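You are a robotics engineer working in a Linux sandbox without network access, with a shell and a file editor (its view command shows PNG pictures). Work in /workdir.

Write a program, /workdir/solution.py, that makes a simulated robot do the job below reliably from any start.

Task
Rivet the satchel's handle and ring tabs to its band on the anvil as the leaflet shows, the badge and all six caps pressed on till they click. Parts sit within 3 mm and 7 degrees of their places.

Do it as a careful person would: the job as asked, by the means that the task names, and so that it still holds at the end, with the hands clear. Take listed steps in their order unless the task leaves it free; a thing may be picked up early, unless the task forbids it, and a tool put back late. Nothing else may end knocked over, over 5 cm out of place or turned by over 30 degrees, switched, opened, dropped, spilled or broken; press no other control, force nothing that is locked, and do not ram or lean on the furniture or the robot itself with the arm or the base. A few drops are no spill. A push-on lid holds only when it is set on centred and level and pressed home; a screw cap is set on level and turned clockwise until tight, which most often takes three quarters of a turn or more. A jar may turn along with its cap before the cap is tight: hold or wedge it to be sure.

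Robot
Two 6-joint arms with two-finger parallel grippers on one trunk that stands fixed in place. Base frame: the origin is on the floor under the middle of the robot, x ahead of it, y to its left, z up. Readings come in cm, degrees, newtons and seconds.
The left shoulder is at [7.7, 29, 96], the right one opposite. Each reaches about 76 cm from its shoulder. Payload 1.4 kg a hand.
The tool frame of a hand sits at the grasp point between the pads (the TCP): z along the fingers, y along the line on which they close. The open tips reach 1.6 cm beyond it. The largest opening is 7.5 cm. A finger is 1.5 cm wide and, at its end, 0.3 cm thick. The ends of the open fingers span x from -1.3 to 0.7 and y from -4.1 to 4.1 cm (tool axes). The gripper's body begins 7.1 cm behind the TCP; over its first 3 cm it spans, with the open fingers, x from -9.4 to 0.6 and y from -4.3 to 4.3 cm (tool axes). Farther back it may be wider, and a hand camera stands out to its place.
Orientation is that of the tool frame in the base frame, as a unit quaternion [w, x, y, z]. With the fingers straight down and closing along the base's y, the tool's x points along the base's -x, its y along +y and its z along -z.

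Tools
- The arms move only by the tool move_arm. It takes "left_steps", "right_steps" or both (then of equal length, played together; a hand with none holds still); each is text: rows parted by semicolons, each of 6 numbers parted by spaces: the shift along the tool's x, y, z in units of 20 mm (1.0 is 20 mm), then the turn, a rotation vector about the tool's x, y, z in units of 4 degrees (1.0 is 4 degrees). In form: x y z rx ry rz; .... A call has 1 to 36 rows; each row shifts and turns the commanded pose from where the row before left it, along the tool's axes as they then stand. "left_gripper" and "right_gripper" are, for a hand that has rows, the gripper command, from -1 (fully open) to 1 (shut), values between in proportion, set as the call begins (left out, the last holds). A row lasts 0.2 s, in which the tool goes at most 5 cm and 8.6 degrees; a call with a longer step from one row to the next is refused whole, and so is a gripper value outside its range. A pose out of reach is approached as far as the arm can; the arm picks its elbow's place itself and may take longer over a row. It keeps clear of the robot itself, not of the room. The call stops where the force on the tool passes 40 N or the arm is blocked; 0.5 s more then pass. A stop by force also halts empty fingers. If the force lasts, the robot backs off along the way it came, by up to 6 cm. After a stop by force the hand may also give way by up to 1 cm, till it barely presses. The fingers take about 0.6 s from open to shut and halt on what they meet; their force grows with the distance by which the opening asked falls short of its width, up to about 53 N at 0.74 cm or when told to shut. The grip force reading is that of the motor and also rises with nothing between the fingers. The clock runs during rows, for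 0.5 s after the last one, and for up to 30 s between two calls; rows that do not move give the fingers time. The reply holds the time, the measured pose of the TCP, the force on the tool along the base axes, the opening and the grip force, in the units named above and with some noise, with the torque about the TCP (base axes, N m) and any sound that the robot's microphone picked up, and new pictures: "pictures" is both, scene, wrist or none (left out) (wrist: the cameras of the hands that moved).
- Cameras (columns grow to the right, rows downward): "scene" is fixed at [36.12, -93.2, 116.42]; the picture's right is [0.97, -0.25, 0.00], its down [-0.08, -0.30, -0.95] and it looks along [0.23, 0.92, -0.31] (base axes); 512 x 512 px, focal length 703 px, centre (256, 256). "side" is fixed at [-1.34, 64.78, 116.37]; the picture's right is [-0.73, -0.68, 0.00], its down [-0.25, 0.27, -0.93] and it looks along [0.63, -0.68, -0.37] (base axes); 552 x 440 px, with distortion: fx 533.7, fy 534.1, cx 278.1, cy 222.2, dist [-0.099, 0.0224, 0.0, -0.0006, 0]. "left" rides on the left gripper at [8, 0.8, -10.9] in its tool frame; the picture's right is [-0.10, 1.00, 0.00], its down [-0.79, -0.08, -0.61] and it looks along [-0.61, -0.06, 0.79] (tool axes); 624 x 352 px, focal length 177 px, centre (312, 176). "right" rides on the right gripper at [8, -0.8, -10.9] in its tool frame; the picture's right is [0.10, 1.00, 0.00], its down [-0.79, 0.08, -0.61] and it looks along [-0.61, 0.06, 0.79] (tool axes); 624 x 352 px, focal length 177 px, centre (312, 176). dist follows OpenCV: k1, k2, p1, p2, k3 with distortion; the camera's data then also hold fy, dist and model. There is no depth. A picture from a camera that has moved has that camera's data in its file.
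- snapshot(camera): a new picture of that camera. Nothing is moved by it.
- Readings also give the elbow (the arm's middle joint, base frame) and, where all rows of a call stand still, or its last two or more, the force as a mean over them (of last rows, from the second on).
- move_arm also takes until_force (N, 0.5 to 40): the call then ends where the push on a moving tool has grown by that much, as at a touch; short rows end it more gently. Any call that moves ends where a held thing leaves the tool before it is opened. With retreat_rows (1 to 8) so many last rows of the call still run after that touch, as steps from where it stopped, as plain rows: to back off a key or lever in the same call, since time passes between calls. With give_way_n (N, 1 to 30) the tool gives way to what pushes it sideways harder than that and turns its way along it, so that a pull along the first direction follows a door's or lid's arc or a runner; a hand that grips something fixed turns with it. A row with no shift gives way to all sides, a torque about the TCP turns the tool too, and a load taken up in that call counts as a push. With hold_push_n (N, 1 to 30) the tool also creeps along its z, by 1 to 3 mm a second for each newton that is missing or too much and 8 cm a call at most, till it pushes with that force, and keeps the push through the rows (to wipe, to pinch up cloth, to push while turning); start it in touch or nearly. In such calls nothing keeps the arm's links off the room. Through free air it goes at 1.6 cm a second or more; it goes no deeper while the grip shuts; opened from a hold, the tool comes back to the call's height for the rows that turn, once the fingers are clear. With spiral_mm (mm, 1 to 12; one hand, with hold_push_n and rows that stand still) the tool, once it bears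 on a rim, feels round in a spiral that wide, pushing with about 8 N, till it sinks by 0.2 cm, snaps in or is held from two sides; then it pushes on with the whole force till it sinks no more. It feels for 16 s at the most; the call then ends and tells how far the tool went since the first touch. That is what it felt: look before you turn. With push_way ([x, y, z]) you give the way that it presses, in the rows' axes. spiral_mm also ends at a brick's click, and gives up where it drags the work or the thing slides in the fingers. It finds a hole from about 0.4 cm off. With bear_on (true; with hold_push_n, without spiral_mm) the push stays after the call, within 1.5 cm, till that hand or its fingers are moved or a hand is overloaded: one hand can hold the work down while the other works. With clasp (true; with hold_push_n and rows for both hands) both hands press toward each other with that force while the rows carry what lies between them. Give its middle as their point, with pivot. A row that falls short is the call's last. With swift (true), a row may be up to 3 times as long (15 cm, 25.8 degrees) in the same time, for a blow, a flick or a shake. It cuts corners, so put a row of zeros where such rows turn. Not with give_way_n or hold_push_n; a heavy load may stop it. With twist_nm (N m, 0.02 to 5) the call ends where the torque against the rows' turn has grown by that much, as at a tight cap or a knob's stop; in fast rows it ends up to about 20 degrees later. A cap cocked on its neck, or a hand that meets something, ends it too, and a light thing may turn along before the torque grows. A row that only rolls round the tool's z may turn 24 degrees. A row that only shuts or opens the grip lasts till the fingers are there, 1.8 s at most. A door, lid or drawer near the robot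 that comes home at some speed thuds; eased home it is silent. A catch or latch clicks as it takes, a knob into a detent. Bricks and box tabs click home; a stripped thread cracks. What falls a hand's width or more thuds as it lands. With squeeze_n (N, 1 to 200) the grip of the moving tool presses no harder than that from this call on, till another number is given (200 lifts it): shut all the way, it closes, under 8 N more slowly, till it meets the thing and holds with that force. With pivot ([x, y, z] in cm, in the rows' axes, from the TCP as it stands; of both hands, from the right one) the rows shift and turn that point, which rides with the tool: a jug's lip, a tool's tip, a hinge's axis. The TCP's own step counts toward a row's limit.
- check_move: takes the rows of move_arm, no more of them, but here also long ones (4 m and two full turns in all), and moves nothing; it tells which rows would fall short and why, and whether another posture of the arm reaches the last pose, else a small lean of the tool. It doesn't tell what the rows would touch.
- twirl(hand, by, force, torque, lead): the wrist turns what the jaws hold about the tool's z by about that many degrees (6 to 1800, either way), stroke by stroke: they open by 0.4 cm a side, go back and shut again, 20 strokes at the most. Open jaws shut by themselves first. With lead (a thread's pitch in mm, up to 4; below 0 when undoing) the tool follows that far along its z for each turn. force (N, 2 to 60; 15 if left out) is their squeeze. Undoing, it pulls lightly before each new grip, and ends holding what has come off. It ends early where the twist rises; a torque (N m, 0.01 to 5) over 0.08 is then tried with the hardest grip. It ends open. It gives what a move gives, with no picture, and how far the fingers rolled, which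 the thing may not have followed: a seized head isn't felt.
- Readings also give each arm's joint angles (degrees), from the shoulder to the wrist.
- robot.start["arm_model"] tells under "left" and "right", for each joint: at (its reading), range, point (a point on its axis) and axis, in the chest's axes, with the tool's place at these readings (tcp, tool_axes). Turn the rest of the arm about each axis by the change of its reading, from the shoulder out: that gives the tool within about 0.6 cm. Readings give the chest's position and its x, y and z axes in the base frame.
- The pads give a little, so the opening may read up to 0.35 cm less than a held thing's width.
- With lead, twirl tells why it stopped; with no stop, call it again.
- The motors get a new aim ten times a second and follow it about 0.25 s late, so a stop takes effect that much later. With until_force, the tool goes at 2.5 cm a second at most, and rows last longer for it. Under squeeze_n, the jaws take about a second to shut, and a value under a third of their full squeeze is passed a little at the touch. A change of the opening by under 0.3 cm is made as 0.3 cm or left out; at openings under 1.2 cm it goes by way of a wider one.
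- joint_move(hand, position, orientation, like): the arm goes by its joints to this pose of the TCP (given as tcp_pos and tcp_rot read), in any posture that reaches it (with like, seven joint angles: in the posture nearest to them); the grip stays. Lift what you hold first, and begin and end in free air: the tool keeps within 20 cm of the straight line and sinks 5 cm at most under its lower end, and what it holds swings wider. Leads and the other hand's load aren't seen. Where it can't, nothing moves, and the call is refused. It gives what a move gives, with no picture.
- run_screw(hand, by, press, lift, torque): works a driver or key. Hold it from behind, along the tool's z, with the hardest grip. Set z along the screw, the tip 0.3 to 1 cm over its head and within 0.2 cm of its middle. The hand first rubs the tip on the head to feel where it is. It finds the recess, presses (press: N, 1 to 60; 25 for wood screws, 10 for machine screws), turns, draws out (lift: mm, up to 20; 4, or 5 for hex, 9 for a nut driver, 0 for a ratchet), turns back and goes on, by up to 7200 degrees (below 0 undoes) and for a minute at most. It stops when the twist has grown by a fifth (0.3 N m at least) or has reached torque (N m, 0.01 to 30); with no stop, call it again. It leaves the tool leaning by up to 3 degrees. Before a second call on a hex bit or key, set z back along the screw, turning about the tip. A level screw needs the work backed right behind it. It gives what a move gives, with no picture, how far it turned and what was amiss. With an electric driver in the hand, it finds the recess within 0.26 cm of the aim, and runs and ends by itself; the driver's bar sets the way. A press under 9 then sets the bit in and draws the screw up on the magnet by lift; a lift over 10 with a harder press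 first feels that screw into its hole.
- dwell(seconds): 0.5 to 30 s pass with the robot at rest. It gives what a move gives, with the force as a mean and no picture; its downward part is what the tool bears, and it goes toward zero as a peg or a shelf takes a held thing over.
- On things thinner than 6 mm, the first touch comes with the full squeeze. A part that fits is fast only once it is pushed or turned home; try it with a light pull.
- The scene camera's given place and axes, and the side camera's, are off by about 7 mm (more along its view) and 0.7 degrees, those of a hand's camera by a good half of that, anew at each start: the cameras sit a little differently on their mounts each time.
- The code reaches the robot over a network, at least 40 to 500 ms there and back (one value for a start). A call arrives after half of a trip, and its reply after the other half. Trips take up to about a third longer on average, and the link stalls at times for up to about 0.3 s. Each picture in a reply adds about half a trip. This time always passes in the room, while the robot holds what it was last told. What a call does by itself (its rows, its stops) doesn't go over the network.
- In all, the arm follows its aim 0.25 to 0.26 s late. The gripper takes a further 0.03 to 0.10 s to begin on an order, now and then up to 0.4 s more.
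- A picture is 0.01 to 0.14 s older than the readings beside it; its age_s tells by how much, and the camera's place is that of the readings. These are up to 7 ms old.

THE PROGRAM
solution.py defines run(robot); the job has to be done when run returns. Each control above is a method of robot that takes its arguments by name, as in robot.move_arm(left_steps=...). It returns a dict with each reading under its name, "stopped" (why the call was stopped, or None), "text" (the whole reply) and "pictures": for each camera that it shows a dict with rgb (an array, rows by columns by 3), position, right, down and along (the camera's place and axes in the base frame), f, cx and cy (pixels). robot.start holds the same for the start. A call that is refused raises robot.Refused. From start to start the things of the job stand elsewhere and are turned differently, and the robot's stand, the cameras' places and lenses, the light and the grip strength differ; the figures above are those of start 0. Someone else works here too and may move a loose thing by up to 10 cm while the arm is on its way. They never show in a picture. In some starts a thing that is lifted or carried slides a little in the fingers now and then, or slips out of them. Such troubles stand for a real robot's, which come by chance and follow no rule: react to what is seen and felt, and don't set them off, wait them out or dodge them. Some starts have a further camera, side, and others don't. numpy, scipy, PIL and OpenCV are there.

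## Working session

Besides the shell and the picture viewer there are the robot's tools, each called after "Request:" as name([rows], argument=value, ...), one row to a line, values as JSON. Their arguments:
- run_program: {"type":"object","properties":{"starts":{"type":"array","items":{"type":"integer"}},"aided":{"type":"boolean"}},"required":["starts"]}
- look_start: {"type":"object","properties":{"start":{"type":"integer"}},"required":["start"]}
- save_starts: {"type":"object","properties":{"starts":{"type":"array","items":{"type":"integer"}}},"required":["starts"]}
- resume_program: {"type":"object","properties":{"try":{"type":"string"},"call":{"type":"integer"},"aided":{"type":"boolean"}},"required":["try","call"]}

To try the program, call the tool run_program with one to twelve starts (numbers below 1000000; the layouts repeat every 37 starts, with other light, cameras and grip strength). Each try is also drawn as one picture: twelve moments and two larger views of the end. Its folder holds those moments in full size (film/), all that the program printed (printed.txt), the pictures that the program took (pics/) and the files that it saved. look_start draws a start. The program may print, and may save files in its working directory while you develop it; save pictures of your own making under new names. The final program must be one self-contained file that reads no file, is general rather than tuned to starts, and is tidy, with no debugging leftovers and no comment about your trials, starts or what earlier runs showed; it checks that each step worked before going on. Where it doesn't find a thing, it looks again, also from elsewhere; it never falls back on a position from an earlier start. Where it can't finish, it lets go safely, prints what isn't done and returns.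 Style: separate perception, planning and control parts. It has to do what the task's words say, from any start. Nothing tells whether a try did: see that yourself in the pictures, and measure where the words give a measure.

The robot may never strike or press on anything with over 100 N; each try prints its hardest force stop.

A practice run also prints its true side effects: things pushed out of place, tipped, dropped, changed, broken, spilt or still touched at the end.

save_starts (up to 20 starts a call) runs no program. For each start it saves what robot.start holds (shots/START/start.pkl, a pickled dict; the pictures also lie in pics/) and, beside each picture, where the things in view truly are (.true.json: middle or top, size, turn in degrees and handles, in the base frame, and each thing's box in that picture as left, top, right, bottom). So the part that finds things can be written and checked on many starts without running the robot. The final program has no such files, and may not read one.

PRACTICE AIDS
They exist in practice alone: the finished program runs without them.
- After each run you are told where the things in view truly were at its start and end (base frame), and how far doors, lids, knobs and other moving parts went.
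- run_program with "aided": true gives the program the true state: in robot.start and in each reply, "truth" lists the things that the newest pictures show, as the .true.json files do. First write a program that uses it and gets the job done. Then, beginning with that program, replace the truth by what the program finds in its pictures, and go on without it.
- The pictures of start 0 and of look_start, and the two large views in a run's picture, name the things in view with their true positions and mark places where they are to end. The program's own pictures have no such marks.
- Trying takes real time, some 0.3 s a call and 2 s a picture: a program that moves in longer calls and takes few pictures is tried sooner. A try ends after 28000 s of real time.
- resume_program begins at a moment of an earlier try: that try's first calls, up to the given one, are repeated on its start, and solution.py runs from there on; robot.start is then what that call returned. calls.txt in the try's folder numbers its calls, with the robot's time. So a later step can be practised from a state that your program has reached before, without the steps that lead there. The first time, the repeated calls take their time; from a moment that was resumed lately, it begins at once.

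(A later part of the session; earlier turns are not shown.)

```bash
cd /workdir; cat src/30_plan.py
```

```text
# =============================================================================================
# Planning
# =============================================================================================

TIP_CORNERS = np.array([-0.52, 0.7])  # the x of the two corners of a finger's tip
ALL_ROUND = range(0, 360, 15)
PRESSING_TILT = 12  # puts the wrist above the fingertips, so that it does not kick aside when a part gives

# The places from which the right hand surveys the table, each with its yaw, tilt and lean; the
# left hand takes their mirror images.
TOUR = [((30, -20, 96), 20, 0, 0), ((40, -10, 92), 10, 0, 0), ((48, -13, 89), 20, 14, 0), ((42, -10, 87), 70, 5, 0),
        ((43, -28, 88), 75, 5, 0), ((36, -18, 90), 30, 0, 24), ((36, -16, 89), 20, 0, -24), ((38, -17, 88), -45, 0, 0),
        ((26, -12, 88), 0, -8, 0), ((28, -30, 88), -10, 0, 0)]
PARKED = ((24, -42, 98), -20, 0, 0)


def station(eye, place, yaw, tilt, lean):
    """A pose that is given for the right hand, for this eye's hand."""
    side = eye.kinematics.sign
    return pointing(np.multiply(place, (1, side, 1)), yaw * side, tilt, lean * side)


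class Slot:
    """The place of one part: along the anvil, above its top, and the slots on whose parts it is
    centred. The badge and the caps stand proud of their places until they are pressed."""

    def __init__(self, shape, along, height, yaws, anchors=()):
        self.shape, self.along, self.yaws, self.anchors = shape, along, yaws, anchors
        self.proud = {BADGE: 0.14, CAP: 0.15}.get(shape, 0)
        self.height = height + self.proud
        self.ends = np.outer((-1, 1), X) * {STRIP: 12.1, BAND: 12.1, HANDLE: 9.6, BADGE: 1.1}.get(shape, 0)
        self.part, self.done = None, False

    def __str__(self):
        return "the %s at %.1f cm from the anvil's middle" % (self.shape.name, self.along)

    def goals(self, scene):
        return [scene.on_anvil(self.along, self.height, yaw) for yaw in self.yaws]

    def home(self, scene, near):
        """The goal that is turned most like a given pose, centred on the anchors as they stand."""
        goal = max(self.goals(scene), key=lambda goal: goal[:3, 0] @ near[:3, 0])
        if not self.anchors:
            return goal
        offsets = np.array([slot.part.place - scene.on_anvil(slot.along)[:3, 3] for slot in self.anchors])
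        levers = np.array([slot.along - self.along for slot in self.anchors])
        turn = np.degrees(levers @ offsets @ scene.anvil.pose[:3, 1] / max(levers @ levers, 1))
        return nudged(goal, np.r_[offsets.mean(0)[:2], 0, 0, 0, turn])


def leaflet_steps():
    """The slots in the order of the leaflet; those of one list are checked together."""
    posts = [Slot(POST, along, -DIMPLE_DEPTH, ALL_ROUND) for along in POST_PLACES]
    on_band = STRIP_THICKNESS + BAND_THICKNESS
    band = Slot(BAND, 0, STRIP_THICKNESS, (0, 180), posts)
    singles = [Slot(STRIP, 0, 0, (0, 180), posts), band, Slot(BADGE, 0, on_band, (0, 180), [band]),
               Slot(TAB, POST_PLACES[5], on_band, [0], posts[5:]), Slot(TAB, POST_PLACES[0], on_band, [180], posts[:1]),
               Slot(HANDLE, 0, on_band, (0, 180), posts[1:5]),
               *(Slot(CAP, post.along, on_band + FOOT_THICKNESS, ALL_ROUND, [post]) for post in [posts[5], *posts[:5]])]
    return [posts[:2:-1], posts[:3], *([slot] for slot in singles)]


class Grasp:
    """A pose of the fingers on a part, the width that they hold, and how far they open for it."""

    def __init__(self, fingers, width, opening, cost=0.0):
        self.fingers, self.width, self.opening, self.cost = fingers, width, opening, cost
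        self.point_in_part = apply(fingers, FINGER_END * Z)


def pinch(point, yaw, tilt, pad_x, pad_height=0.0, lean=0.0):
    """The pose of fingers that have this point of their pads at the given point."""
    return pointing(point, yaw, tilt, lean) @ pose((-pad_x, 0, pad_height - FINGER_END))


def corner_drop(pad_x, tilt):
    """How far the lowest corner of tilted fingertips is below this point of their ends."""
    return np.max((TIP_CORNERS - pad_x) * np.sin(np.radians(tilt)))


def pinch_down_to(level, along, yaw, tilt, lean=0.0, pad_x=None):
    """The pose of fingers whose lowest corner is on this level, beside the given x."""
    pad_x = np.interp(tilt, (-15, 5, 35, 50), (0.0, 0.35, 0.35, 0.6)) if pad_x is None else pad_x
    return pinch((along, 0, level + corner_drop(pad_x, tilt)), yaw, tilt, pad_x, 0, lean)


def tilt_cost(tilt, best=5):
    return ((tilt - best) / 30) ** 2 + max(tilt - 45, -20 - tilt, 0) / 3


@functools.cache
def grasps_of(shape):
    """The ways to hold a part for putting it in its place."""
    tilts = np.r_[-34, -30:51:5, 53]
    if shape is POST:
        return ([Grasp(pinch_down_to(level, 0, yaw, tilt), 0.36, 1.8, cost + tilt_cost(tilt))
                 for yaw in ALL_ROUND for tilt in tilts for level, cost in ((0.75, 0), (1.05, 5))]
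                + [Grasp(pinch_down_to(0.75, 0, yaw, tilt, 0, 0.52), 0.36, 1.8, 4 + tilt_cost(tilt))
                   for yaw in ALL_ROUND for tilt in range(-10, 11, 5)])
    if shape is CAP:
        return ([Grasp(pinch_down_to(0.14, 0, yaw, tilt), 1.14, 2.3, tilt_cost(tilt, PRESSING_TILT))
                 for yaw in ALL_ROUND for tilt in tilts[:-1]]
                + [Grasp(pinch_down_to(0.1, 0, yaw, tilt, 0, pad_x), 1.14, 1.9, 3 + tilt_cost(tilt))
                   for yaw in ALL_ROUND for tilt, pad_x in ((20, -0.4), (30, -0.15), (40, 0.05), (50, 0.35))])
    if shape in (STRIP, BAND):
        width = np.ptp(shape.corners[:, 1])
        overhanging = [(-0.45 - 0.03 * abs(lean), lean, abs(lean) / 2) for lean in (0, -7, 7, -14, 14)]
        return [Grasp(pinch_down_to(level, along, yaw, tilt, lean), width, width + 1.4,
                      cost + tilt_cost(tilt) + max(tilt - 30, 0) / 5 + (along / 5) ** 2)
                for yaw in (0, 180) for tilt in tilts[4:-1] for along in np.arange(-11, 11.1)
                for level, lean, cost in [*overhanging, (0.0, 0, 25)]]
    if shape is HANDLE:
        return [Grasp(pinch((0, 0, 4.46), yaw, tilt, 0, 0.9, lean), 1.72, 3.6, tilt_cost(tilt) + (lean / 20) ** 2)
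                for yaw in (0, 180) for tilt in tilts for lean in np.arange(-60, 61, 7.5)]
    if shape is TAB:
        return ([Grasp(pinch((RING, 0, 1.7), yaw, tilt, 0.1), 0.34, 1.8, tilt_cost(tilt))
                 for yaw in (-90, 90) for tilt in tilts]
                + [Grasp(pinch_down_to(0.45, RING, yaw, tilt), 3.0, 4.4, 4 + tilt_cost(tilt))
                   for yaw in (0, 180) for tilt in tilts])
    return [Grasp(pinch_down_to(0.27, 0, yaw, tilt, 0, np.interp(tilt, (-15, 15), (-0.37, 0.55))),
                  width, width + 1.4, cost + tilt_cost(tilt))
            for yaws, width, cost in (((0, 180), 1.76, 0), ((-90, 90), 3.92, 15)) for yaw in yaws for tilt in tilts]


# Flat grips that reach the farthest caps. The tips go a little past a cap's middle, so that it is not squeezed outwards.
CAP_FETCHES = [Grasp(pinch_down_to(0.12, 0, yaw, 53, 0, 0.9), 1.14, 2.1, 4) for yaw in range(0, 360, 5)]

# The line about which a small part is turned upright: its direction, its height in the part, and its length there.
AXLES = {POST: (Y, POST_HEAD / 2, 1.12), CAP: (Y, 0.42, 1.12), BADGE: (X, 0.19, 3.92)}


def fallen_grasps(body, turns=(-90, 90)):
    """The ways to hold a fallen small part; unless other turns are given, at the ends of its axle."""
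    axle, height, width = AXLES[body.shape]
    middle = apply(body.pose, height * Z)
    rise = min(middle[2] - max(apply(body.pose, body.shape.corners)[:, 2].min(), TABLE) - 0.12, 0.48)
    grasps = []
    for turn, tilt in itertools.product(turns, range(-33, 52, 6)):
        pad_x = np.interp(tilt, (-27, 45), (0.05, 0.3))
        pad_height = (rise - corner_drop(pad_x, tilt)) / np.cos(np.radians(tilt))
        fingers = pinch(middle, heading(body.pose[:3, :3] @ axle) + turn, tilt, pad_x, pad_height)
        grasps.append(Grasp(inverse(body.pose) @ fingers, width, width + 1.1, (wrap(turn, 90) / 15) ** 2))
    return grasps


@functools.cache
def pushes_on(shape):
    """The ways to set the fingertips on the top of a part."""
    top = shape.corners[:, 2].max() * Z
    return [Grasp(pinch(top, yaw, tilt, 0.6), 0.3, 0.3, ((tilt - PRESSING_TILT) / 5) ** 2)
            for yaw in ALL_ROUND for tilt in range(6, 49, 3)]


def clearance(shape, placed, obstacles):
    """The least gap between a shape at a pose and the obstacles, up to 1.5 cm."""
    edges = apply(placed, shape.edges)
    gap = 1.5
    for body in obstacles:
        near = edges[norm(edges - apply(body.pose, body.shape.middle)) < body.shape.radius + 1.5]
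        if len(near):
            gap = min(gap, body.shape.distance(apply(inverse(body.pose), near)),
                      shape.distance(apply(inverse(placed) @ body.pose, body.shape.edges)))
    return gap


def clearance_above(shape, placed, obstacles):
    """As clearance, also on the way down to that pose."""
    return min(clearance(shape, shifted(placed, rise * Z), obstacles) for rise in (0, 1.3, 3))


def crowding_at(fingers, opening, obstacles):
    """The cost of bringing the fingers down to a pose among obstacles. They may end close above
    what the part lies on, but need room at their sides."""
    hand = gripper(round(opening, 1))
    last = clearance(hand, fingers, obstacles)
    if last < -0.15:
        return np.inf
    beside = min(clearance(hand, shifted(fingers, rise * Z), obstacles) for rise in (0.5, 1.5, 3))
    cost = 12 * max(1 - beside / 0.65, 0) ** 2 + 3 * max(1 - last / 0.3, 0) ** 2 + 20 * (min(last, beside) < 0.02)
    return cost if beside > -0.15 else np.inf


def hindrance(eye, fingers, spot, screens):
    """The cost of a camera that comes close to these bodies, or does not see the spot for them, on the way down to a pose."""
    cameras = [shifted(fingers @ inverse(eye.grip), rise * Z)[:3, 3] for rise in (1.2, 3)]
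    blind = sum(hidden_from(camera, spot[None], screens, 0.3)[0] or eye.ledge_hides(camera, spot - X) for camera in cameras)
    return 3 * blind + 10 * (1 - clearance(CAMERA, fingers, [body for body in screens if body.shape in TALL]) / 1.5) ** 2


def likeliest(tried):
    """Where a hole most likely is, from where it seemed to be, after dabs at these offsets have missed it."""
    offsets = prism(list(itertools.product(np.linspace(-0.4, 0.4, 41), repeat=2)), 0)
    odds = (1 + (norm(offsets) / 0.12) ** 2) ** -2
    for offset in tried:
        odds *= 1 - 0.7 * np.exp(-(norm((offsets - offset)[:, :2]) / 0.085) ** 2)
    return offsets[odds.argmax()]


class Transfer:
    """One carry of a part: the hand, its grasp, and the poses at which it takes and leaves the part."""

    def __init__(self, eye, grasp, start, goal, cost, crowding):
        self.eye, self.grasp, self.start, self.goal = eye, grasp, start, goal
        self.cost, self.crowding = cost + crowding, crowding  # in all, and of the obstacles at the goal


class Planner:
    """Chooses hands, grasps, stopovers and viewpoints that suit the arms and keep clear of things."""

    FRONT, BACK, LEFT = -20, 19, 34  # how far the table is free, in the frame of the bench

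    def __init__(self, scene, eyes):
        self.scene, self.eyes = scene, eyes
        self.mishaps = []  # the poses of the fingers at which something has gone wrong
        self.strong_reach = dict.fromkeys(eyes, 54)  # how far from its base each arm can press hard enough

    def bad_luck(self, fingers):
        """The cost of coming back, turned in the same way, to or near where something has gone wrong.
        It grows fast, so that a way that keeps failing is soon given up."""
        twists = [twist_between(mishap, fingers) for mishap in self.mishaps]
        count = sum(np.interp(norm(twist[:2]), (2, 2.5, 8, 10), (1, 0.5, 0.5, 0))
                    for twist in twists if abs(twist[2]) < 4 and norm(twist[3:]) < 20)
        return 2 * count * (count + 1)

    def feebleness(self, goals):
        """The cost, for each arm and goal, of having to press a part home there."""
        return 1.5 * np.maximum([[norm((goal[:3, 3] - eye.kinematics.base)[:2]) - self.strong_reach[eye] for goal in goals]
                                 for eye in self.eyes], 0)

    def by_arm(self, goals, goal_costs):
        """Pairs each eye with the costs of the goals, which may be the same for both."""
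        return zip(self.eyes, np.broadcast_to(goal_costs, (len(self.eyes), len(goals))))

    def strain(self, eye, fingers):
        """How awkward each of these poses is for the arm; infinite where it is out of reach."""
        kinematics, corners = eye.kinematics, gripper(2.0).outermost
        heights = fingers[..., 2, :3] @ corners.T + fingers[..., 2, 3:] - TABLE
        free = np.all(heights > np.interp(FINGER_END - corners[:, 2], (0, 6), (-0.15, 0.45)), -1)
        fingers, costs = fingers[free], np.where(free, 0.0, np.inf)
        for rise in (0, 2.5):
            tools = shifted(fingers, rise * Z - eye.errors[16:])
            joints = kinematics.joints(tools) - eye.errors[:6]
            room = kinematics.margins(joints) - [5, 5, 7, 4, 4, 4]
            tight = np.maximum(1 - room / [15, 15, 49, 15, 15, 15], 0) ** 2 @ [1, 1, 3.8, 1, 1, 1]
            folded = np.sum(np.maximum((joints[:, [0, 2]] - [60, 135]) / 12, 0) ** 2, -1)
            stretched = 0.12 * np.maximum(32 - joints[:, 2], 0) ** 2  # the arm then sways
            gap = kinematics.trunk_gap(tools)
            near_trunk = 4 * np.maximum(1 - gap / 4, 0) ** 2 + 20 * np.maximum(0.7 - gap, 0)
            costs[free] += np.where((room.min(-1) > 0) & (gap > -1.5), tight + folded + stretched + near_trunk, np.inf)
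        fingers = inverse(self.scene.bench) @ fingers
        x, y, z = np.moveaxis(fingers[:, :3, :3] @ corners.T + fingers[:, :3, 3:], 1, 0)
        costs[free] += 2 * np.maximum(x - self.BACK - 0.3 * z, 0).max(-1) + 0.2 * np.maximum(y - self.LEFT - z, 0).max(-1)
        return costs

    def strains(self, eye, places, holds, place_costs=0):
        """The strain of each hold on a part at each of these poses."""
        batches = np.array_split(np.reshape(places, (-1, 1, 4, 4)), len(places) * len(holds) // 5000 + 1)
        return np.vstack([self.strain(eye, batch @ holds) for batch in batches]) + np.reshape(place_costs, (-1, 1))

    def transfers(self, start, goals, grasps, obstacles, goal_costs=0):
        """Yields the ways to carry a part from start to one of the goals, about the best first."""
        crowdings = {}

        def crowding(fingers, opening):
            key = opening, fingers.round(2).tobytes()
            if key not in crowdings:
                crowdings[key] = crowding_at(fingers, opening, obstacles) + self.bad_luck(fingers)
            return crowdings[key]

        @functools.cache
        def hindrance_at_start(eye, grasp):
            screens = [body for body in obstacles if body.shape in (*TALL, ANVIL, BADGE, BAND, STRIP)]
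            return hindrance(eye, start @ grasp.fingers, apply(start, grasp.point_in_part), screens)

        tall = [body for body in obstacles if body.shape in TALL]
        options = []
        holds = np.array([grasp.fingers for grasp in grasps])
        for eye, extras in self.by_arm(goals, goal_costs):
            costs = self.strain(eye, start @ holds) + [grasp.cost for grasp in grasps]
            usable = np.flatnonzero(np.isfinite(costs))
            costs = costs[usable] + self.strains(eye, goals, holds[usable], extras)
            options += [(costs[k, j], eye, grasps[usable[j]], goals[k]) for k, j in np.argwhere(np.isfinite(costs))]
        options.sort(key=lambda option: option[0])
        waiting = []
        for cost, eye, grasp, goal in options:
            while waiting and waiting[-1].cost <= cost:
                yield waiting.pop()
            cost += crowding(start @ grasp.fingers, grasp.opening)
            at_goal = crowding(goal @ grasp.fingers, grasp.width + 0.3) if np.isfinite(cost) else np.inf
            if np.isfinite(at_goal):
                cost += hindrance(eye, goal @ grasp.fingers, goal[:3, 3] + 0.6 * Z, tall)
                waiting.append(Transfer(eye, grasp, start, goal, cost + hindrance_at_start(eye, grasp), at_goal))
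                waiting.sort(key=lambda transfer: -transfer.cost)
        yield from reversed(waiting)

    def prospects(self, starts, goals, grasps, goal_costs=0):
        """The cost of the best transfer from each of the starts, leaving obstacles aside."""
        holds = np.array([grasp.fingers for grasp in grasps])
        return np.min([(self.strains(eye, starts, holds) + [grasp.cost for grasp in grasps]
                        + self.strains(eye, goals, holds, extras).min(0, initial=np.inf)).min(1)
                       for eye, extras in self.by_arm(goals, goal_costs)], 0)

    def outlook(self, shape, starts, goals):
        """The prospects of upright parts of this shape; caps are pressed home by the hand that brings them."""
        return self.prospects(starts, goals, grasps_of(shape), self.feebleness(goals) * (shape is CAP))

    def room(self, body, spots):
        """How far these spots are from the other things and from the borders of the free table, up to 6 cm."""
        others = np.vstack([apply(other.pose, other.shape.edges) for other in self.scene.standing(body)])
        depths = apply(inverse(self.scene.bench), spots)[..., 0]
        to_border = np.minimum(depths - self.FRONT, self.BACK - depths) + 2
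        return np.minimum(KDTree(others[:, :2]).query(spots[..., :2])[0], np.minimum(to_border, 6))

    def free_spots(self, body):
        """Poses for a small part on the bare table in front of the anvil, in six places with the most room round them."""
        spots = apply(self.scene.bench, [(-x, y, 0) for x in range(6, 17, 2) for y in range(-18, 19, 2)])
        room, chosen = self.room(body, spots) - 0.01 * norm(spots - body.place), []
        for _ in range(6):
            chosen.append(spots[room.argmax()])
            room[norm(spots - chosen[-1]) < 7] = -np.inf
        return [pose(spot, yaw * Z) for spot in chosen for yaw in ALL_ROUND]

    def free_lanes(self, body):
        """The poses for a long part on the bare table that have the most room round them."""
        poses = np.array([self.scene.bench @ pose((x, y, 0), yaw * Z) for x in (*range(-16, -7, 2), 8, 10, 12)
                          for y in range(-21, 16, 3) for yaw in ALL_ROUND])
        spines = poses[:, None, :3, 3] + np.arange(-10, 11)[:, None] * poses[:, None, :3, 0]
        return poses[np.argsort(-self.room(body, spines).min(1))[:40]]

    def rests(self, body, tilts=(0,), drops=(0,)):
        """Poses in which a part can be let go, and their costs, which grow from tilt to tilt: on the
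        bare table or, for the long flat parts, across the block, where their ends can be taken again."""
        poses, costs = [], []
        blocks = [other for other in self.scene.fixtures if other.shape is BLOCK and body.shape in (STRIP, BAND)]
        others = self.scene.standing(body, *blocks)
        flats = ([block.pose @ pose((0, y, BLOCK_TOP), yaw * Z)
                  for block in blocks for y in (0, -4, 4) for yaw in (0, -15, 15, 180, 165, 195)]
                 or (self.free_lanes if body.shape.radius > 5 else self.free_spots)(body))
        for flat in flats:
            front = apply(inverse(self.scene.bench) @ flat, body.shape.corners)[:, 0].min()
            gap = clearance(body.shape, flat, others)
            if gap > 0.15 if blocks else gap > 1.0 and front > self.FRONT:
                for tilt, drop in itertools.product(tilts, drops):
                    turn = pose(turn=tilt * AXLES.get(body.shape, [Y])[0])
                    lowest = apply(turn, body.shape.corners)[:, 2].min() if body.shape in SMALL else 0
                    poses.append(flat @ shifted(turn, (drop - lowest) * Z))
                    costs.append(0.5 * tilts.index(tilt) ** 2 + 3 * drop)
        return poses, costs

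    def deliveries(self, body, goals):
        """Yields the ways to carry an upright part straight to one of the goals."""
        return self.transfers(body.pose, goals, grasps_of(body.shape), self.scene.standing(body),
                              self.feebleness(goals) * (body.shape is CAP))

    def pushes(self, body):
        """Yields the ways to press on a part where it is."""
        return self.transfers(body.pose, [body.pose], pushes_on(body.shape), self.scene.standing(body),
                              self.feebleness([body.pose]))

    def stopovers(self, body, goals):
        """Yields the ways to carry a part to a place from which it gets to one of the goals more easily."""
        rests, _ = self.rests(body)
        grasps = grasps_of(body.shape) + CAP_FETCHES * (body.shape is CAP)
        return self.transfers(body.pose, rests, grasps, self.scene.standing(body), self.outlook(body.shape, rests, goals))

    def returns(self, body, start, grasps):
        """Yields the ways to put a part back where it came from or, rather if it is a post or cap, on the bare table."""
        rests, costs = self.rests(body)
        return self.transfers(start, [body.berth, *rests], grasps, self.scene.standing(body),
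                              [2 if body.shape in ROUND else -3, *costs])

    def rightings(self, body, detour_cost):
        """Yields the ways to turn a fallen small part onto its base or, if it lies on its top,
        onto its side, and the ways to lay it where that is done more easily."""
        tilt, obstacles = tilt_of(body.pose), self.scene.standing(body)
        rests, costs = self.rests(body, (90, 96, 99, 102) if tilt > 125 else (0, 12, 24, 34), (0.05, 0.25, 0.6))
        spins = range(0, 180, 15) if tilt > 170 and body.shape is CAP else [0]
        twins = [Body(body.shape, body.pose @ pose(turn=spin * Z)) for spin in spins]
        options = [self.transfers(twin.pose, rests, fallen_grasps(twin), obstacles, costs) for twin in twins]
        layings, _ = self.rests(body, [tilt], [0.05])
        grasps = fallen_grasps(body, range(0, 360, 18) if body.shape is CAP else (-90, 90, -70, 70, -110, 110))
        detours = self.prospects(layings, rests, fallen_grasps(body), costs) + detour_cost
        return heapq.merge(*options, self.transfers(body.pose, layings, grasps, obstacles, detours), key=lambda t: t.cost)

    def access(self, body, obstacles):
        """The cost of taking an upright part up and setting it down again among these obstacles."""
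        return next((transfer.cost for transfer in self.transfers(body.pose, [body.pose], grasps_of(body.shape), obstacles)),
                    np.inf)

    def needs_moving(self, body, walls):
        """Whether a part is in the way of the work, or would be walled in by these bodies of it when
        its turn comes, or has fallen and so needs room all round."""
        spots = abs(apply(inverse(self.scene.anvil.pose) @ body.pose, body.shape.edges))[:, :2]
        if np.all(spots < (15.5, 2.5 if body.shape is HANDLE else 3.0), 1).any() or tilt_of(body.pose) > 35:
            return True
        fixtures = self.scene.fixtures
        return bool(walls) and self.access(body, fixtures + walls) > max(self.access(body, fixtures) + 6, 12)

    def beside_posts(self, body, goal):
        """The shift from its goal at which a long flat part does not hide the posts, and keeps off the tall things."""
        tall = [other for other in self.scene.standing() if other.shape in TALL]
        return max((side * self.scene.bench[:3, 0] for side in (2.5, -2.5)),
                   key=lambda shift: clearance(body.shape, shifted(goal, 2 * Z + shift), tall))

    def sweep_places(self):
        """Places from whose near views the whole table round the anvil is seen."""
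        return [apply(self.scene.bench, (x, y, 0)) for x, y in (
            (-12, 22), (10, 22), (10, 8), (-12, 8), (-12, -8), (10, -8), (10, -24), (-12, -24))]

    def lookout(self, place):
        """The point over a place at which to look so that the hand keeps above whatever may be there."""
        height = 5.5 if self.scene.lacks_tall() else 1.5
        return np.r_[place[:2], max(TABLE + height, level_at(place, self.scene.supports()) + 0.5)]

    def view_poses(self, eye, place, sought, apart_from, along, extra_cost):
        """Yields poses from which a camera sees the bodies that are sought at a place closely and
        aslant, from other sides than the given views, and rather along this direction."""
        stances = list(itertools.product(ALL_ROUND, range(-20, 51, 10), (-6, -2, 1.5, 3.5, 6), (0, 4)))
        poses = np.array([pose(place, yaw * Z) @ pointing((beyond, 0, 4.6 - 0.02 * tilt + rise), 0, tilt)
                          for yaw, tilt, beyond, rise in stances])
        cameras = poses @ inverse(eye.grip)
        sights = place - cameras[:, :3, 3]
        costs = extra_cost + self.strain(eye, poses) + (norm(sights) / 9) ** 2 + 4 * unit(sights)[:, 2] ** 2
        costs += [0.3 * max(-tilt, tilt - 40, 0) + max(-beyond, 0) for _, tilt, beyond, _ in stances]
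        costs += 25 * ramp(-unit(sights)[:, 2], 0.88, 1) - 20 * unit(sights) @ along
        costs[(dot(unit(sights), cameras[:, :3, 2]) < 0.82) | eye.ledge_hides(cameras[:, :3, 3], place - 2 * X)] = np.inf
        for view in apart_from:
            costs += 8 * np.maximum(unit(sights * [1, 1, 0]) @ unit((place - view.camera[:3, 3]) * [1, 1, 0]), 0) ** 2
        screens = [body for body in self.scene.standing(*sought) if body.shape not in ROUND]
        usable, obstacles = np.flatnonzero(np.isfinite(costs)), self.scene.standing()
        for probe in place + prism(circle(0.45, count=4), -0.15) if len(usable) else ():
            costs[usable] += 5 * hidden_from(probe, cameras[usable, :3, 3], screens)
        for k in usable[np.argsort(costs[usable])]:
            if clearance_above(LOOKING_HAND, poses[k], obstacles) > 1.2:
                yield costs[k], eye, poses[k]
```

```bash
cd /workdir; cat src/50_hands.py
```

```text
class Astray(Trouble):
    """Parts are not where, or not what, they were thought to be."""

    def __init__(self, bodies, place, complaint):
        super().__init__("the %s near x = %.1f, y = %.1f %s" % (bodies[0].shape.name, *place[:2], complaint))
        self.bodies, self.place = bodies, place


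class Hands:
    """Takes parts up and sets them down, with the pictures guiding the arms."""

    SQUEEZE, FIRM_SQUEEZE, TOUCH = 30, 50, 3.6  # the forces of grips and of a dab, in N

    def __init__(self, robot):
        self.arms = {hand: Arm(robot, hand) for hand in ("right", "left")}
        self.arm = self.arms["left"]
        self.scene = self.planner = self.watch = None
        self.held = self.transfer = self.width = None
        self.first_hold = self.hold = None  # the held part's pose in the tool frame: at first, and since it last slid

    @property
    def snaps(self):
        return sum(arm.snaps for arm in self.arms.values())

    def headroom(self):
        """The height above which the way is free, and the corners of the hand and its load."""
        floor = TABLE + 10 if self.scene is None else self.scene.top() + 2
        load = [apply(self.held.pose, self.held.shape.corners)] if self.held else []
        return floor, np.vstack([gripper(LOOKING).corners, *load])

    def go(self, target, **options):
        self.arm.travel(target, *self.headroom(), **options)

    def park(self):
        self.go(station(self.arm.eye, *PARKED))

    def use(self, eye):
        """Makes this eye's arm the working one, and takes the other out of its way."""
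        if self.arm.eye is not eye:
            self.park()
        self.arm = self.arms[eye.hand]
        return self.arm

    def can_go(self, eye, *targets):
        return self.use(eye).can_travel(targets, *self.headroom())

    def first_possible(self, transfers):
        """The first of the transfers that the robot would let its arm make, or None."""
        refused = []
        for transfer in itertools.takewhile(lambda _: len(refused) < 40, itertools.islice(transfers, 400)):
            targets = np.array([transfer.start, transfer.goal]) @ transfer.grasp.fingers
            if all(eye is not transfer.eye or abs(targets - other)[:, :3, :3].max() > 0.2
                   or abs(targets - other).max() > 3 for eye, other in refused):
                if self.can_go(transfer.eye, *targets):
                    return transfer
                refused.append((transfer.eye, targets))
        return None

    def tour(self):
        """Views of the whole table from well above it."""
        views = []
        for arm in self.arms.values():
            self.use(arm.eye)
            for stop in TOUR:
                self.go(station(arm.eye, *stop), rest=4, opening=7.5, look=True)
                views.append(arm.view())
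        return views

    def see(self, trust=1.0):
        view = self.watch.add(self.arm.view())
        self.arm.drift = self.arm.drift + trust * (view.slack - self.arm.drift)
        keep(view, self)  #D
        return view

    def visit(self, target, unsure=(), **options):
        """Goes to the target and has a first look from there."""
        self.go(target, look=True, **options)
        self.watch = Watch(self.scene, unsure)
        return self.see()

    def look_round(self, place, count, unsure=(), along=0 * Z):
        """Up to so many near views of a place, from different sides, or else along a direction."""
        views, self.watch = [], Watch(self.scene, unsure)
        for _ in range(count):
            options = heapq.merge(*(self.planner.view_poses(arm.eye, place, unsure, views, along, 3 * (arm is not self.arm))
                                    for arm in self.arms.values()), key=lambda option: option[0])
            for _, eye, target in itertools.islice(options, 30):
                with contextlib.suppress(FellShort):
                    if self.can_go(eye, target):
                        self.go(target, opening=LOOKING, look=True)
                        views.append(self.see())
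                        break
        return views

    def approach(self, body, transfer):
        """Brings the open fingers round a part."""
        arm, grasp = self.use(transfer.eye), transfer.grasp
        body.pose = transfer.start

        def above(height):
            return shifted(body.pose @ grasp.fingers, height * Z)

        def gap():
            return clearance(gripper(round(grasp.opening, 1)), above(0), self.scene.standing(body))

        planned_gap = gap()
        views = [self.visit(above(3), [body], opening=grasp.opening)]
        refind(body, views, self.scene.bodies())
        print(' seen', twist_between(transfer.start, body.pose), body.fits, TR(arm, body))  #D
        if belies(views[0], body, self.scene.bodies(), 7 if body.shape.radius < 5 else -1):
            raise Astray([body], transfer.start[:3, 3], "is no longer there")
        arm.reach(above(2), 1)
        arm.reach(above(1.2), 0.6, look=True)
        views.append(self.see())
        refine(body, views, self.scene.bodies(), (2, 1.5))
        if gap() < min(0.05, planned_gap - 0.08):
            print('NO ROOM', gap(), planned_gap)  #D
            raise Astray([body], transfer.start[:3, 3], "leaves no room for the fingers")
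        arm.reach(above(0.5), 0.5)
        arm.reach(above(0), 0.4)
        miss = arm.settle(above(0), 0.12)
        print(' at grasp err', twist_between(above(0), arm.fingers), arm.force)  #D
        if miss > 0.5:
            raise Astray([body], body.place, "is missed by %.1f cm" % miss)
        if body.shape is POST and grasp.width < 1 and arm.force[2] > 4 and gap() > 0.35:  # down on the table, so too low
            arm.reach(shifted(arm.fingers, 0.7 * Z))
            print(' raised', twist_between(above(0), arm.fingers), arm.force)  #D

    def pick(self, body, transfer):
        self.approach(body, transfer)
        self.shut_on(body, transfer.grasp)
        self.transfer = transfer
        self.arm.lift(2.5)
        self.check_grip()

    def swivel(self, body, transfer):
        """Turns a part that is fast at its origin until it is turned as the transfer's goal is."""
        self.approach(body, transfer)
        arm, start = self.arm, body.pose
        turn = twist_between(start, transfer.goal)[5]
        arm.grip(0, self.SQUEEZE)
        print('  swivel', turn, arm.opening)  #D
        fingers = inverse(start) @ arm.fingers
        for share in (0.5, 1):
            arm.reach(start @ pose(turn=share * turn * Z) @ fingers, rest=3)
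            print('  turned', twist_between(start @ fingers, arm.fingers), arm.force, TR(arm, body))  #D
        arm.grip(transfer.grasp.opening)

    def shut_on(self, body, grasp):
        """Shuts the fingers on a part and finds how it sits between them."""
        arm = self.arm
        squeeze = self.FIRM_SQUEEZE if body.shape is HANDLE else self.SQUEEZE
        arm.grip(0, squeeze, look=True)
        if body.shape is POST and arm.opening > grasp.width + 0.3:  # on the head instead of the shaft
            print(' shut on head', arm.opening)  #D
            arm.grip(grasp.opening)
            arm.lift(0.7)
            arm.grip(0, squeeze, look=True)
        print(' shut w %.2f of %.2f' % (arm.opening, grasp.width), said(arm))  #D
        view, stood = self.see(), body.pose
        held = inverse(view.fingers) @ stood
        body.pose, body.holder = shifted(held, -apply(held, grasp.point_in_part)[1] * Y), arm.eye
        track_shutting(body, view, self.scene.bodies())
        print('  in hand', twist_between(held, body.pose), 'w', self.arm.opening, terr(self.arm, body, view))  #D
        least = 1.02 if body.shape is CAP and tilt_of(stood) < 35 else 0.75 * grasp.width - 0.1  # a cap is wider than high
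        if not least < arm.opening < grasp.width + 0.3 or belies(view, body, self.scene.bodies(), 40):
            body.pose, body.holder, width = stood, None, arm.opening
            arm.grip(grasp.opening)
            raise Astray([body], body.place, "is not held well at an opening of %.2f cm" % width)
        if body in self.scene.loose:
            body.berth = stood
        self.held, self.first_hold, self.hold, self.width = body, body.pose, body.pose, arm.opening

    def check_grip(self):
        """Makes sure that the part is still between the fingers."""
        if self.arm.opening < 0.5 * self.width:
            body, self.held = self.held, None
            print('LOST', body.shape.name, self.arm.opening, self.arm.fingers[:3, 3], said(self.arm), TR(self.arm, body))  #D
            raise Astray([body], self.arm.fingers[:3, 3], "has slipped out of the fingers")

    def check_hold(self, view):
        """Finds how the part sits between the fingers now."""
        self.check_grip()
        body = self.held
        body.pose = self.hold
        track(body, view, self.scene.bodies(), self.first_hold)
        print('  in hand', body.fits, twist_between(self.hold, body.pose), 'w', self.arm.opening, terr(self.arm, body, view))  #D
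        if norm(apply(body.pose, body.shape.outermost) - apply(self.hold, body.shape.outermost)).max() > 0.15:
            self.hold = body.pose

    def carrying(self, goal):
        """The pose of the fingers that brings the held part to the goal."""
        body, transfer = self.held, self.transfer
        fingers = goal @ inverse(body.pose)
        if body.shape in ROUND:
            spin = turn_of(transfer.goal @ transfer.grasp.fingers @ inverse(fingers)) @ goal[:3, 2]
            fingers = goal @ pose(turn=spin * Z) @ inverse(body.pose)
        return fingers

    def carry(self, aside=0 * Z):
        """Brings the held part to well above its goal."""
        self.check_hold(self.visit(self.carrying(shifted(self.transfer.goal, 3 * Z + aside))))

    def come_down(self, goal, height):
        """Brings the held part down to this height over goal() in short steps, learning the arm's lag."""
        for step, extra in enumerate((1.0, 0.6, 0.3, 0.0)):
            self.arm.reach(self.carrying(shifted(goal(), (height + extra) * Z)), max(1 / (step + 1), 0.4), look=step == 2)
            if step == 2:
                self.check_hold(self.see())

    def dab(self, goal, gain, sink=0.0):
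        """Sets the held part down lightly at the goal, or as much lower as it may sink, and learns
        this share of the miss; tells whether the part came to rest there. A post or cap hides its
        place, so only the other parts are looked at."""
        arm, target, look = self.arm, self.carrying(goal), self.held.shape not in ROUND
        bearing = apply(goal, self.transfer.grasp.point_in_part * (self.held.shape.radius > 5))
        smooth = arm.touch(shifted(target, -sink * Z), bearing, self.TOUCH - 4.5 * sink, 0.3 + sink, look=look)
        self.check_grip()
        miss = twist_between(target, arm.fingers)
        arm.allow_for(gain * miss * smooth)
        if not smooth:
            print('   KICK', said(arm))  #D
            return False
        if look:
            self.watch = Watch(self.scene)
            self.check_hold(self.see(0.5))
        print('   dab', miss[:3], 'seen', twist_between(goal, (VV[-1] if look else arm).fingers @ self.held.pose), 'h %.2f' % self.height(), arm.force.round(1), *said(arm))  #D
        return norm(miss[:2]) < 0.6

    def seen_pose(self):
        """The pose of the held part in the latest picture."""
        return outer_frame(self.watch.views[-1], self.held)

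    def height(self):
        """How high the held part is by the joints' readings alone, which tell small changes best."""
        return apply(self.arm.eye.fingers(self.arm.joints), self.hold[:3, 3])[2]

    def count_level(self, level):
        """Counts the held part as slid along the line of sight until it is at this height; a picture
        tells least how far off it is."""
        fingers, body = self.arm.fingers, self.held
        rise = level - apply(fingers, body.place)[2]
        ray = unit(apply(fingers, body.place) - (fingers @ inverse(self.arm.eye.grip))[:3, 3])
        shift = ray * np.clip(rise, -0.6, 0.6) * ray[2] / (ray[2] ** 2 + 0.17)
        self.hold = body.pose = shifted(body.pose, (*shift[:2], rise) @ fingers[:3, :3])
        print('   levelled', shift, terr(self.arm, self.held, VV[-1]))  #D

    def offsets(self, goal, points):
        """How far these points of the held part are from their places at the goal."""
        return apply(self.arm.fingers @ self.held.pose, points) - apply(goal, points)

    def feel_round(self, entry, ends, sink, has_entered, tried):
        """Dabs round entry() some times, and notes where; tells whether the held part has entered."""
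        for attempt in range(8):
            if not self.dab(shifted(entry(), likeliest(tried)), max(0.25, 0.6 / (1 + 0.5 * attempt)), sink):
                break
            if has_entered():
                print('  DABS', self.held.shape.name, self.arm.hand, self.offsets(entry(), ends)[0], len(tried) + 1)  #D
                return True
            tried.append(max(self.offsets(entry(), ends), key=norm))
            print('    tried', tried[-1])  #D
        self.arm.back_off()
        return False

    def thread(self, entry, ends):
        """Feels for the posts' tips at entry() until these ends of the held part are well over them.
        At last a long part is also tried a little askew, as it may not lie quite as it is seen."""
        def has_entered():
            print('    ends', self.offsets(entry(), ends).ravel())  #D
            if ends.any() and norm(twist_between(self.first_hold, self.hold)[3:]) > 12:
                raise Trouble("the %s has turned between the fingers" % self.held.shape.name)
            return self.offsets(entry(), ends)[:, 2].max() < -0.25

        def askew():
            return entry() @ pose(turn=turn * Z)

        tried, skew = collections.defaultdict(list), np.degrees(0.15 / ends.max()) if ends.any() else 0
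        for turn in (0, 0, skew, -skew):
            self.come_down(askew, 0.4)
            if self.feel_round(askew, ends, 0.45, has_entered, tried[turn]):
                return
        raise Trouble("the %s does not go over its posts" % self.held.shape.name)

    def insert(self, entry, ends, depth, enough):
        """Feels for entry(), a hole of this depth, until the held part sinks by enough. If the hole
        is shallow or is not found at once, a dab beside it tells how high the part stands when it has missed."""
        def has_entered():
            misses.append(self.height())
            aside = norm((self.seen_pose() - entry())[:2, 3]) if self.held.shape is BADGE else 0
            return enough < np.median(misses[:-1]) - misses[-1] < 2 * depth and aside < 0.13

        place, shallow = entry()[:3, 3], depth < 0.3
        outward = unit((place - self.arm.kinematics.base) * [1, 1, 0])
        beside = (0.45 if shallow else 0.35) * outward * (1 if outward @ (self.scene.anvil.place - place) > 0.5 else -1)
        # A post comes down a little beyond where it is seen, the more so the more the hand is tilted.
        beyond = (0.06 * outward + 0.17 * self.arm.fingers[:3, 2] * [1, 1, 0]) * (self.held.shape is POST)
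        tried = []
        for probing in (shallow, True, True, True):
            self.come_down(lambda: shifted(entry(), beside * probing), 0.4)
            if probing and not self.dab(shifted(entry(), beside), 0.6):
                self.arm.back_off()
                continue
            if shallow:
                self.count_level(place[2])
            level = self.offsets(entry(), ends)[:, 2].mean()
            tried = [offset for offset in tried if offset[2] > level - enough]
            misses = [self.height() - (0 if probing else level + 0.13)]
            if self.feel_round(lambda: shifted(entry(), -beyond), ends, depth + 0.05, has_entered, tried):
                return
        raise Trouble("the %s does not go into its place" % self.held.shape.name)

    def press_held(self):
        """Presses the held part on where it stands."""
        arm = self.arm
        target = arm.fingers
        snapped = arm.press(target, apply(target, self.held.place), 0.5)
        print('  SNAPHELD', self.held.shape.name, snapped, round(arm.last_force), 'tilt %.0f' % angle_between(target[:3, 2], -Z), 'r %.0f' % norm((target[:3, 3] - arm.kinematics.base)[:2]), 'w', arm.opening, twist_between(target, arm.fingers))  #D
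        if not snapped and arm.opening > 0.5 * self.width:
            self.planner.strong_reach[arm.eye] -= 4
            raise Trouble("the %s does not snap on" % self.held.shape.name)

    def let_go(self):
        arm, body = self.arm, self.held
        body.pose, body.holder, self.held = arm.fingers @ body.pose, None, None
        arm.reach(shifted(arm.fingers, 0.25 * Z))  # friction holds the hand still; it only stops leaning
        arm.grip(self.width + 0.9)
        arm.lift(3)

    def set_down(self):
        """Lets the held part go at its goal, where that needs no fitting."""
        body, goal = self.held, self.transfer.goal
        self.come_down(lambda: goal, 0.1)
        self.arm.settle(self.carrying(shifted(goal, 0.05 * Z)), 0.4, 0.06, 4)
        self.let_go()
        body.pose = levelled(body.pose, goal)

    def press_home(self, body):
        """Presses on a part with the fingertips; tells whether it has snapped."""
        push = self.first_possible(self.planner.pushes(body))
        if push is None:
            raise Trouble("no hand gets at the %s" % body.shape.name)
        arm = self.arm
        print('PUSH', plan_text(body, push), 'r %.0f' % norm((body.place - arm.kinematics.base)[:2]))  #D

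        def above(height):
            return shifted(push.goal @ push.grasp.fingers, body.place - push.goal[:3, 3] + height * Z)

        self.visit(above(2.5), opening=0.35, squeeze_n=200)
        for step, height in enumerate((1.6, 1.1, 0.7)):
            arm.reach(above(height), 1 / (step + 1), look=step == 1)
            if step == 1:
                self.see()
        top = body.place + body.shape.corners[:, 2].max() * Z
        for _ in range(6):
            arm.touch(above(0), top, self.TOUCH)
            error = twist_between(above(0), arm.fingers)
            print('   on top', error[:3], arm.force, arm.opening)  #D
            if norm(error[:2]) < 0.15:
                break
            arm.allow_for(0.5 * error)
        if norm(error[:3]) > 0.45 or arm.opening > 0.8:
            raise Trouble("the fingertips do not get onto the %s" % body.shape.name)
        snapped = arm.press(shifted(above(0), error[:3]), top, 0.35, least=25)
        print('  SNAP', body.shape.name, snapped, round(arm.last_force))  #D
        arm.lift(2.5)
        return snapped
```

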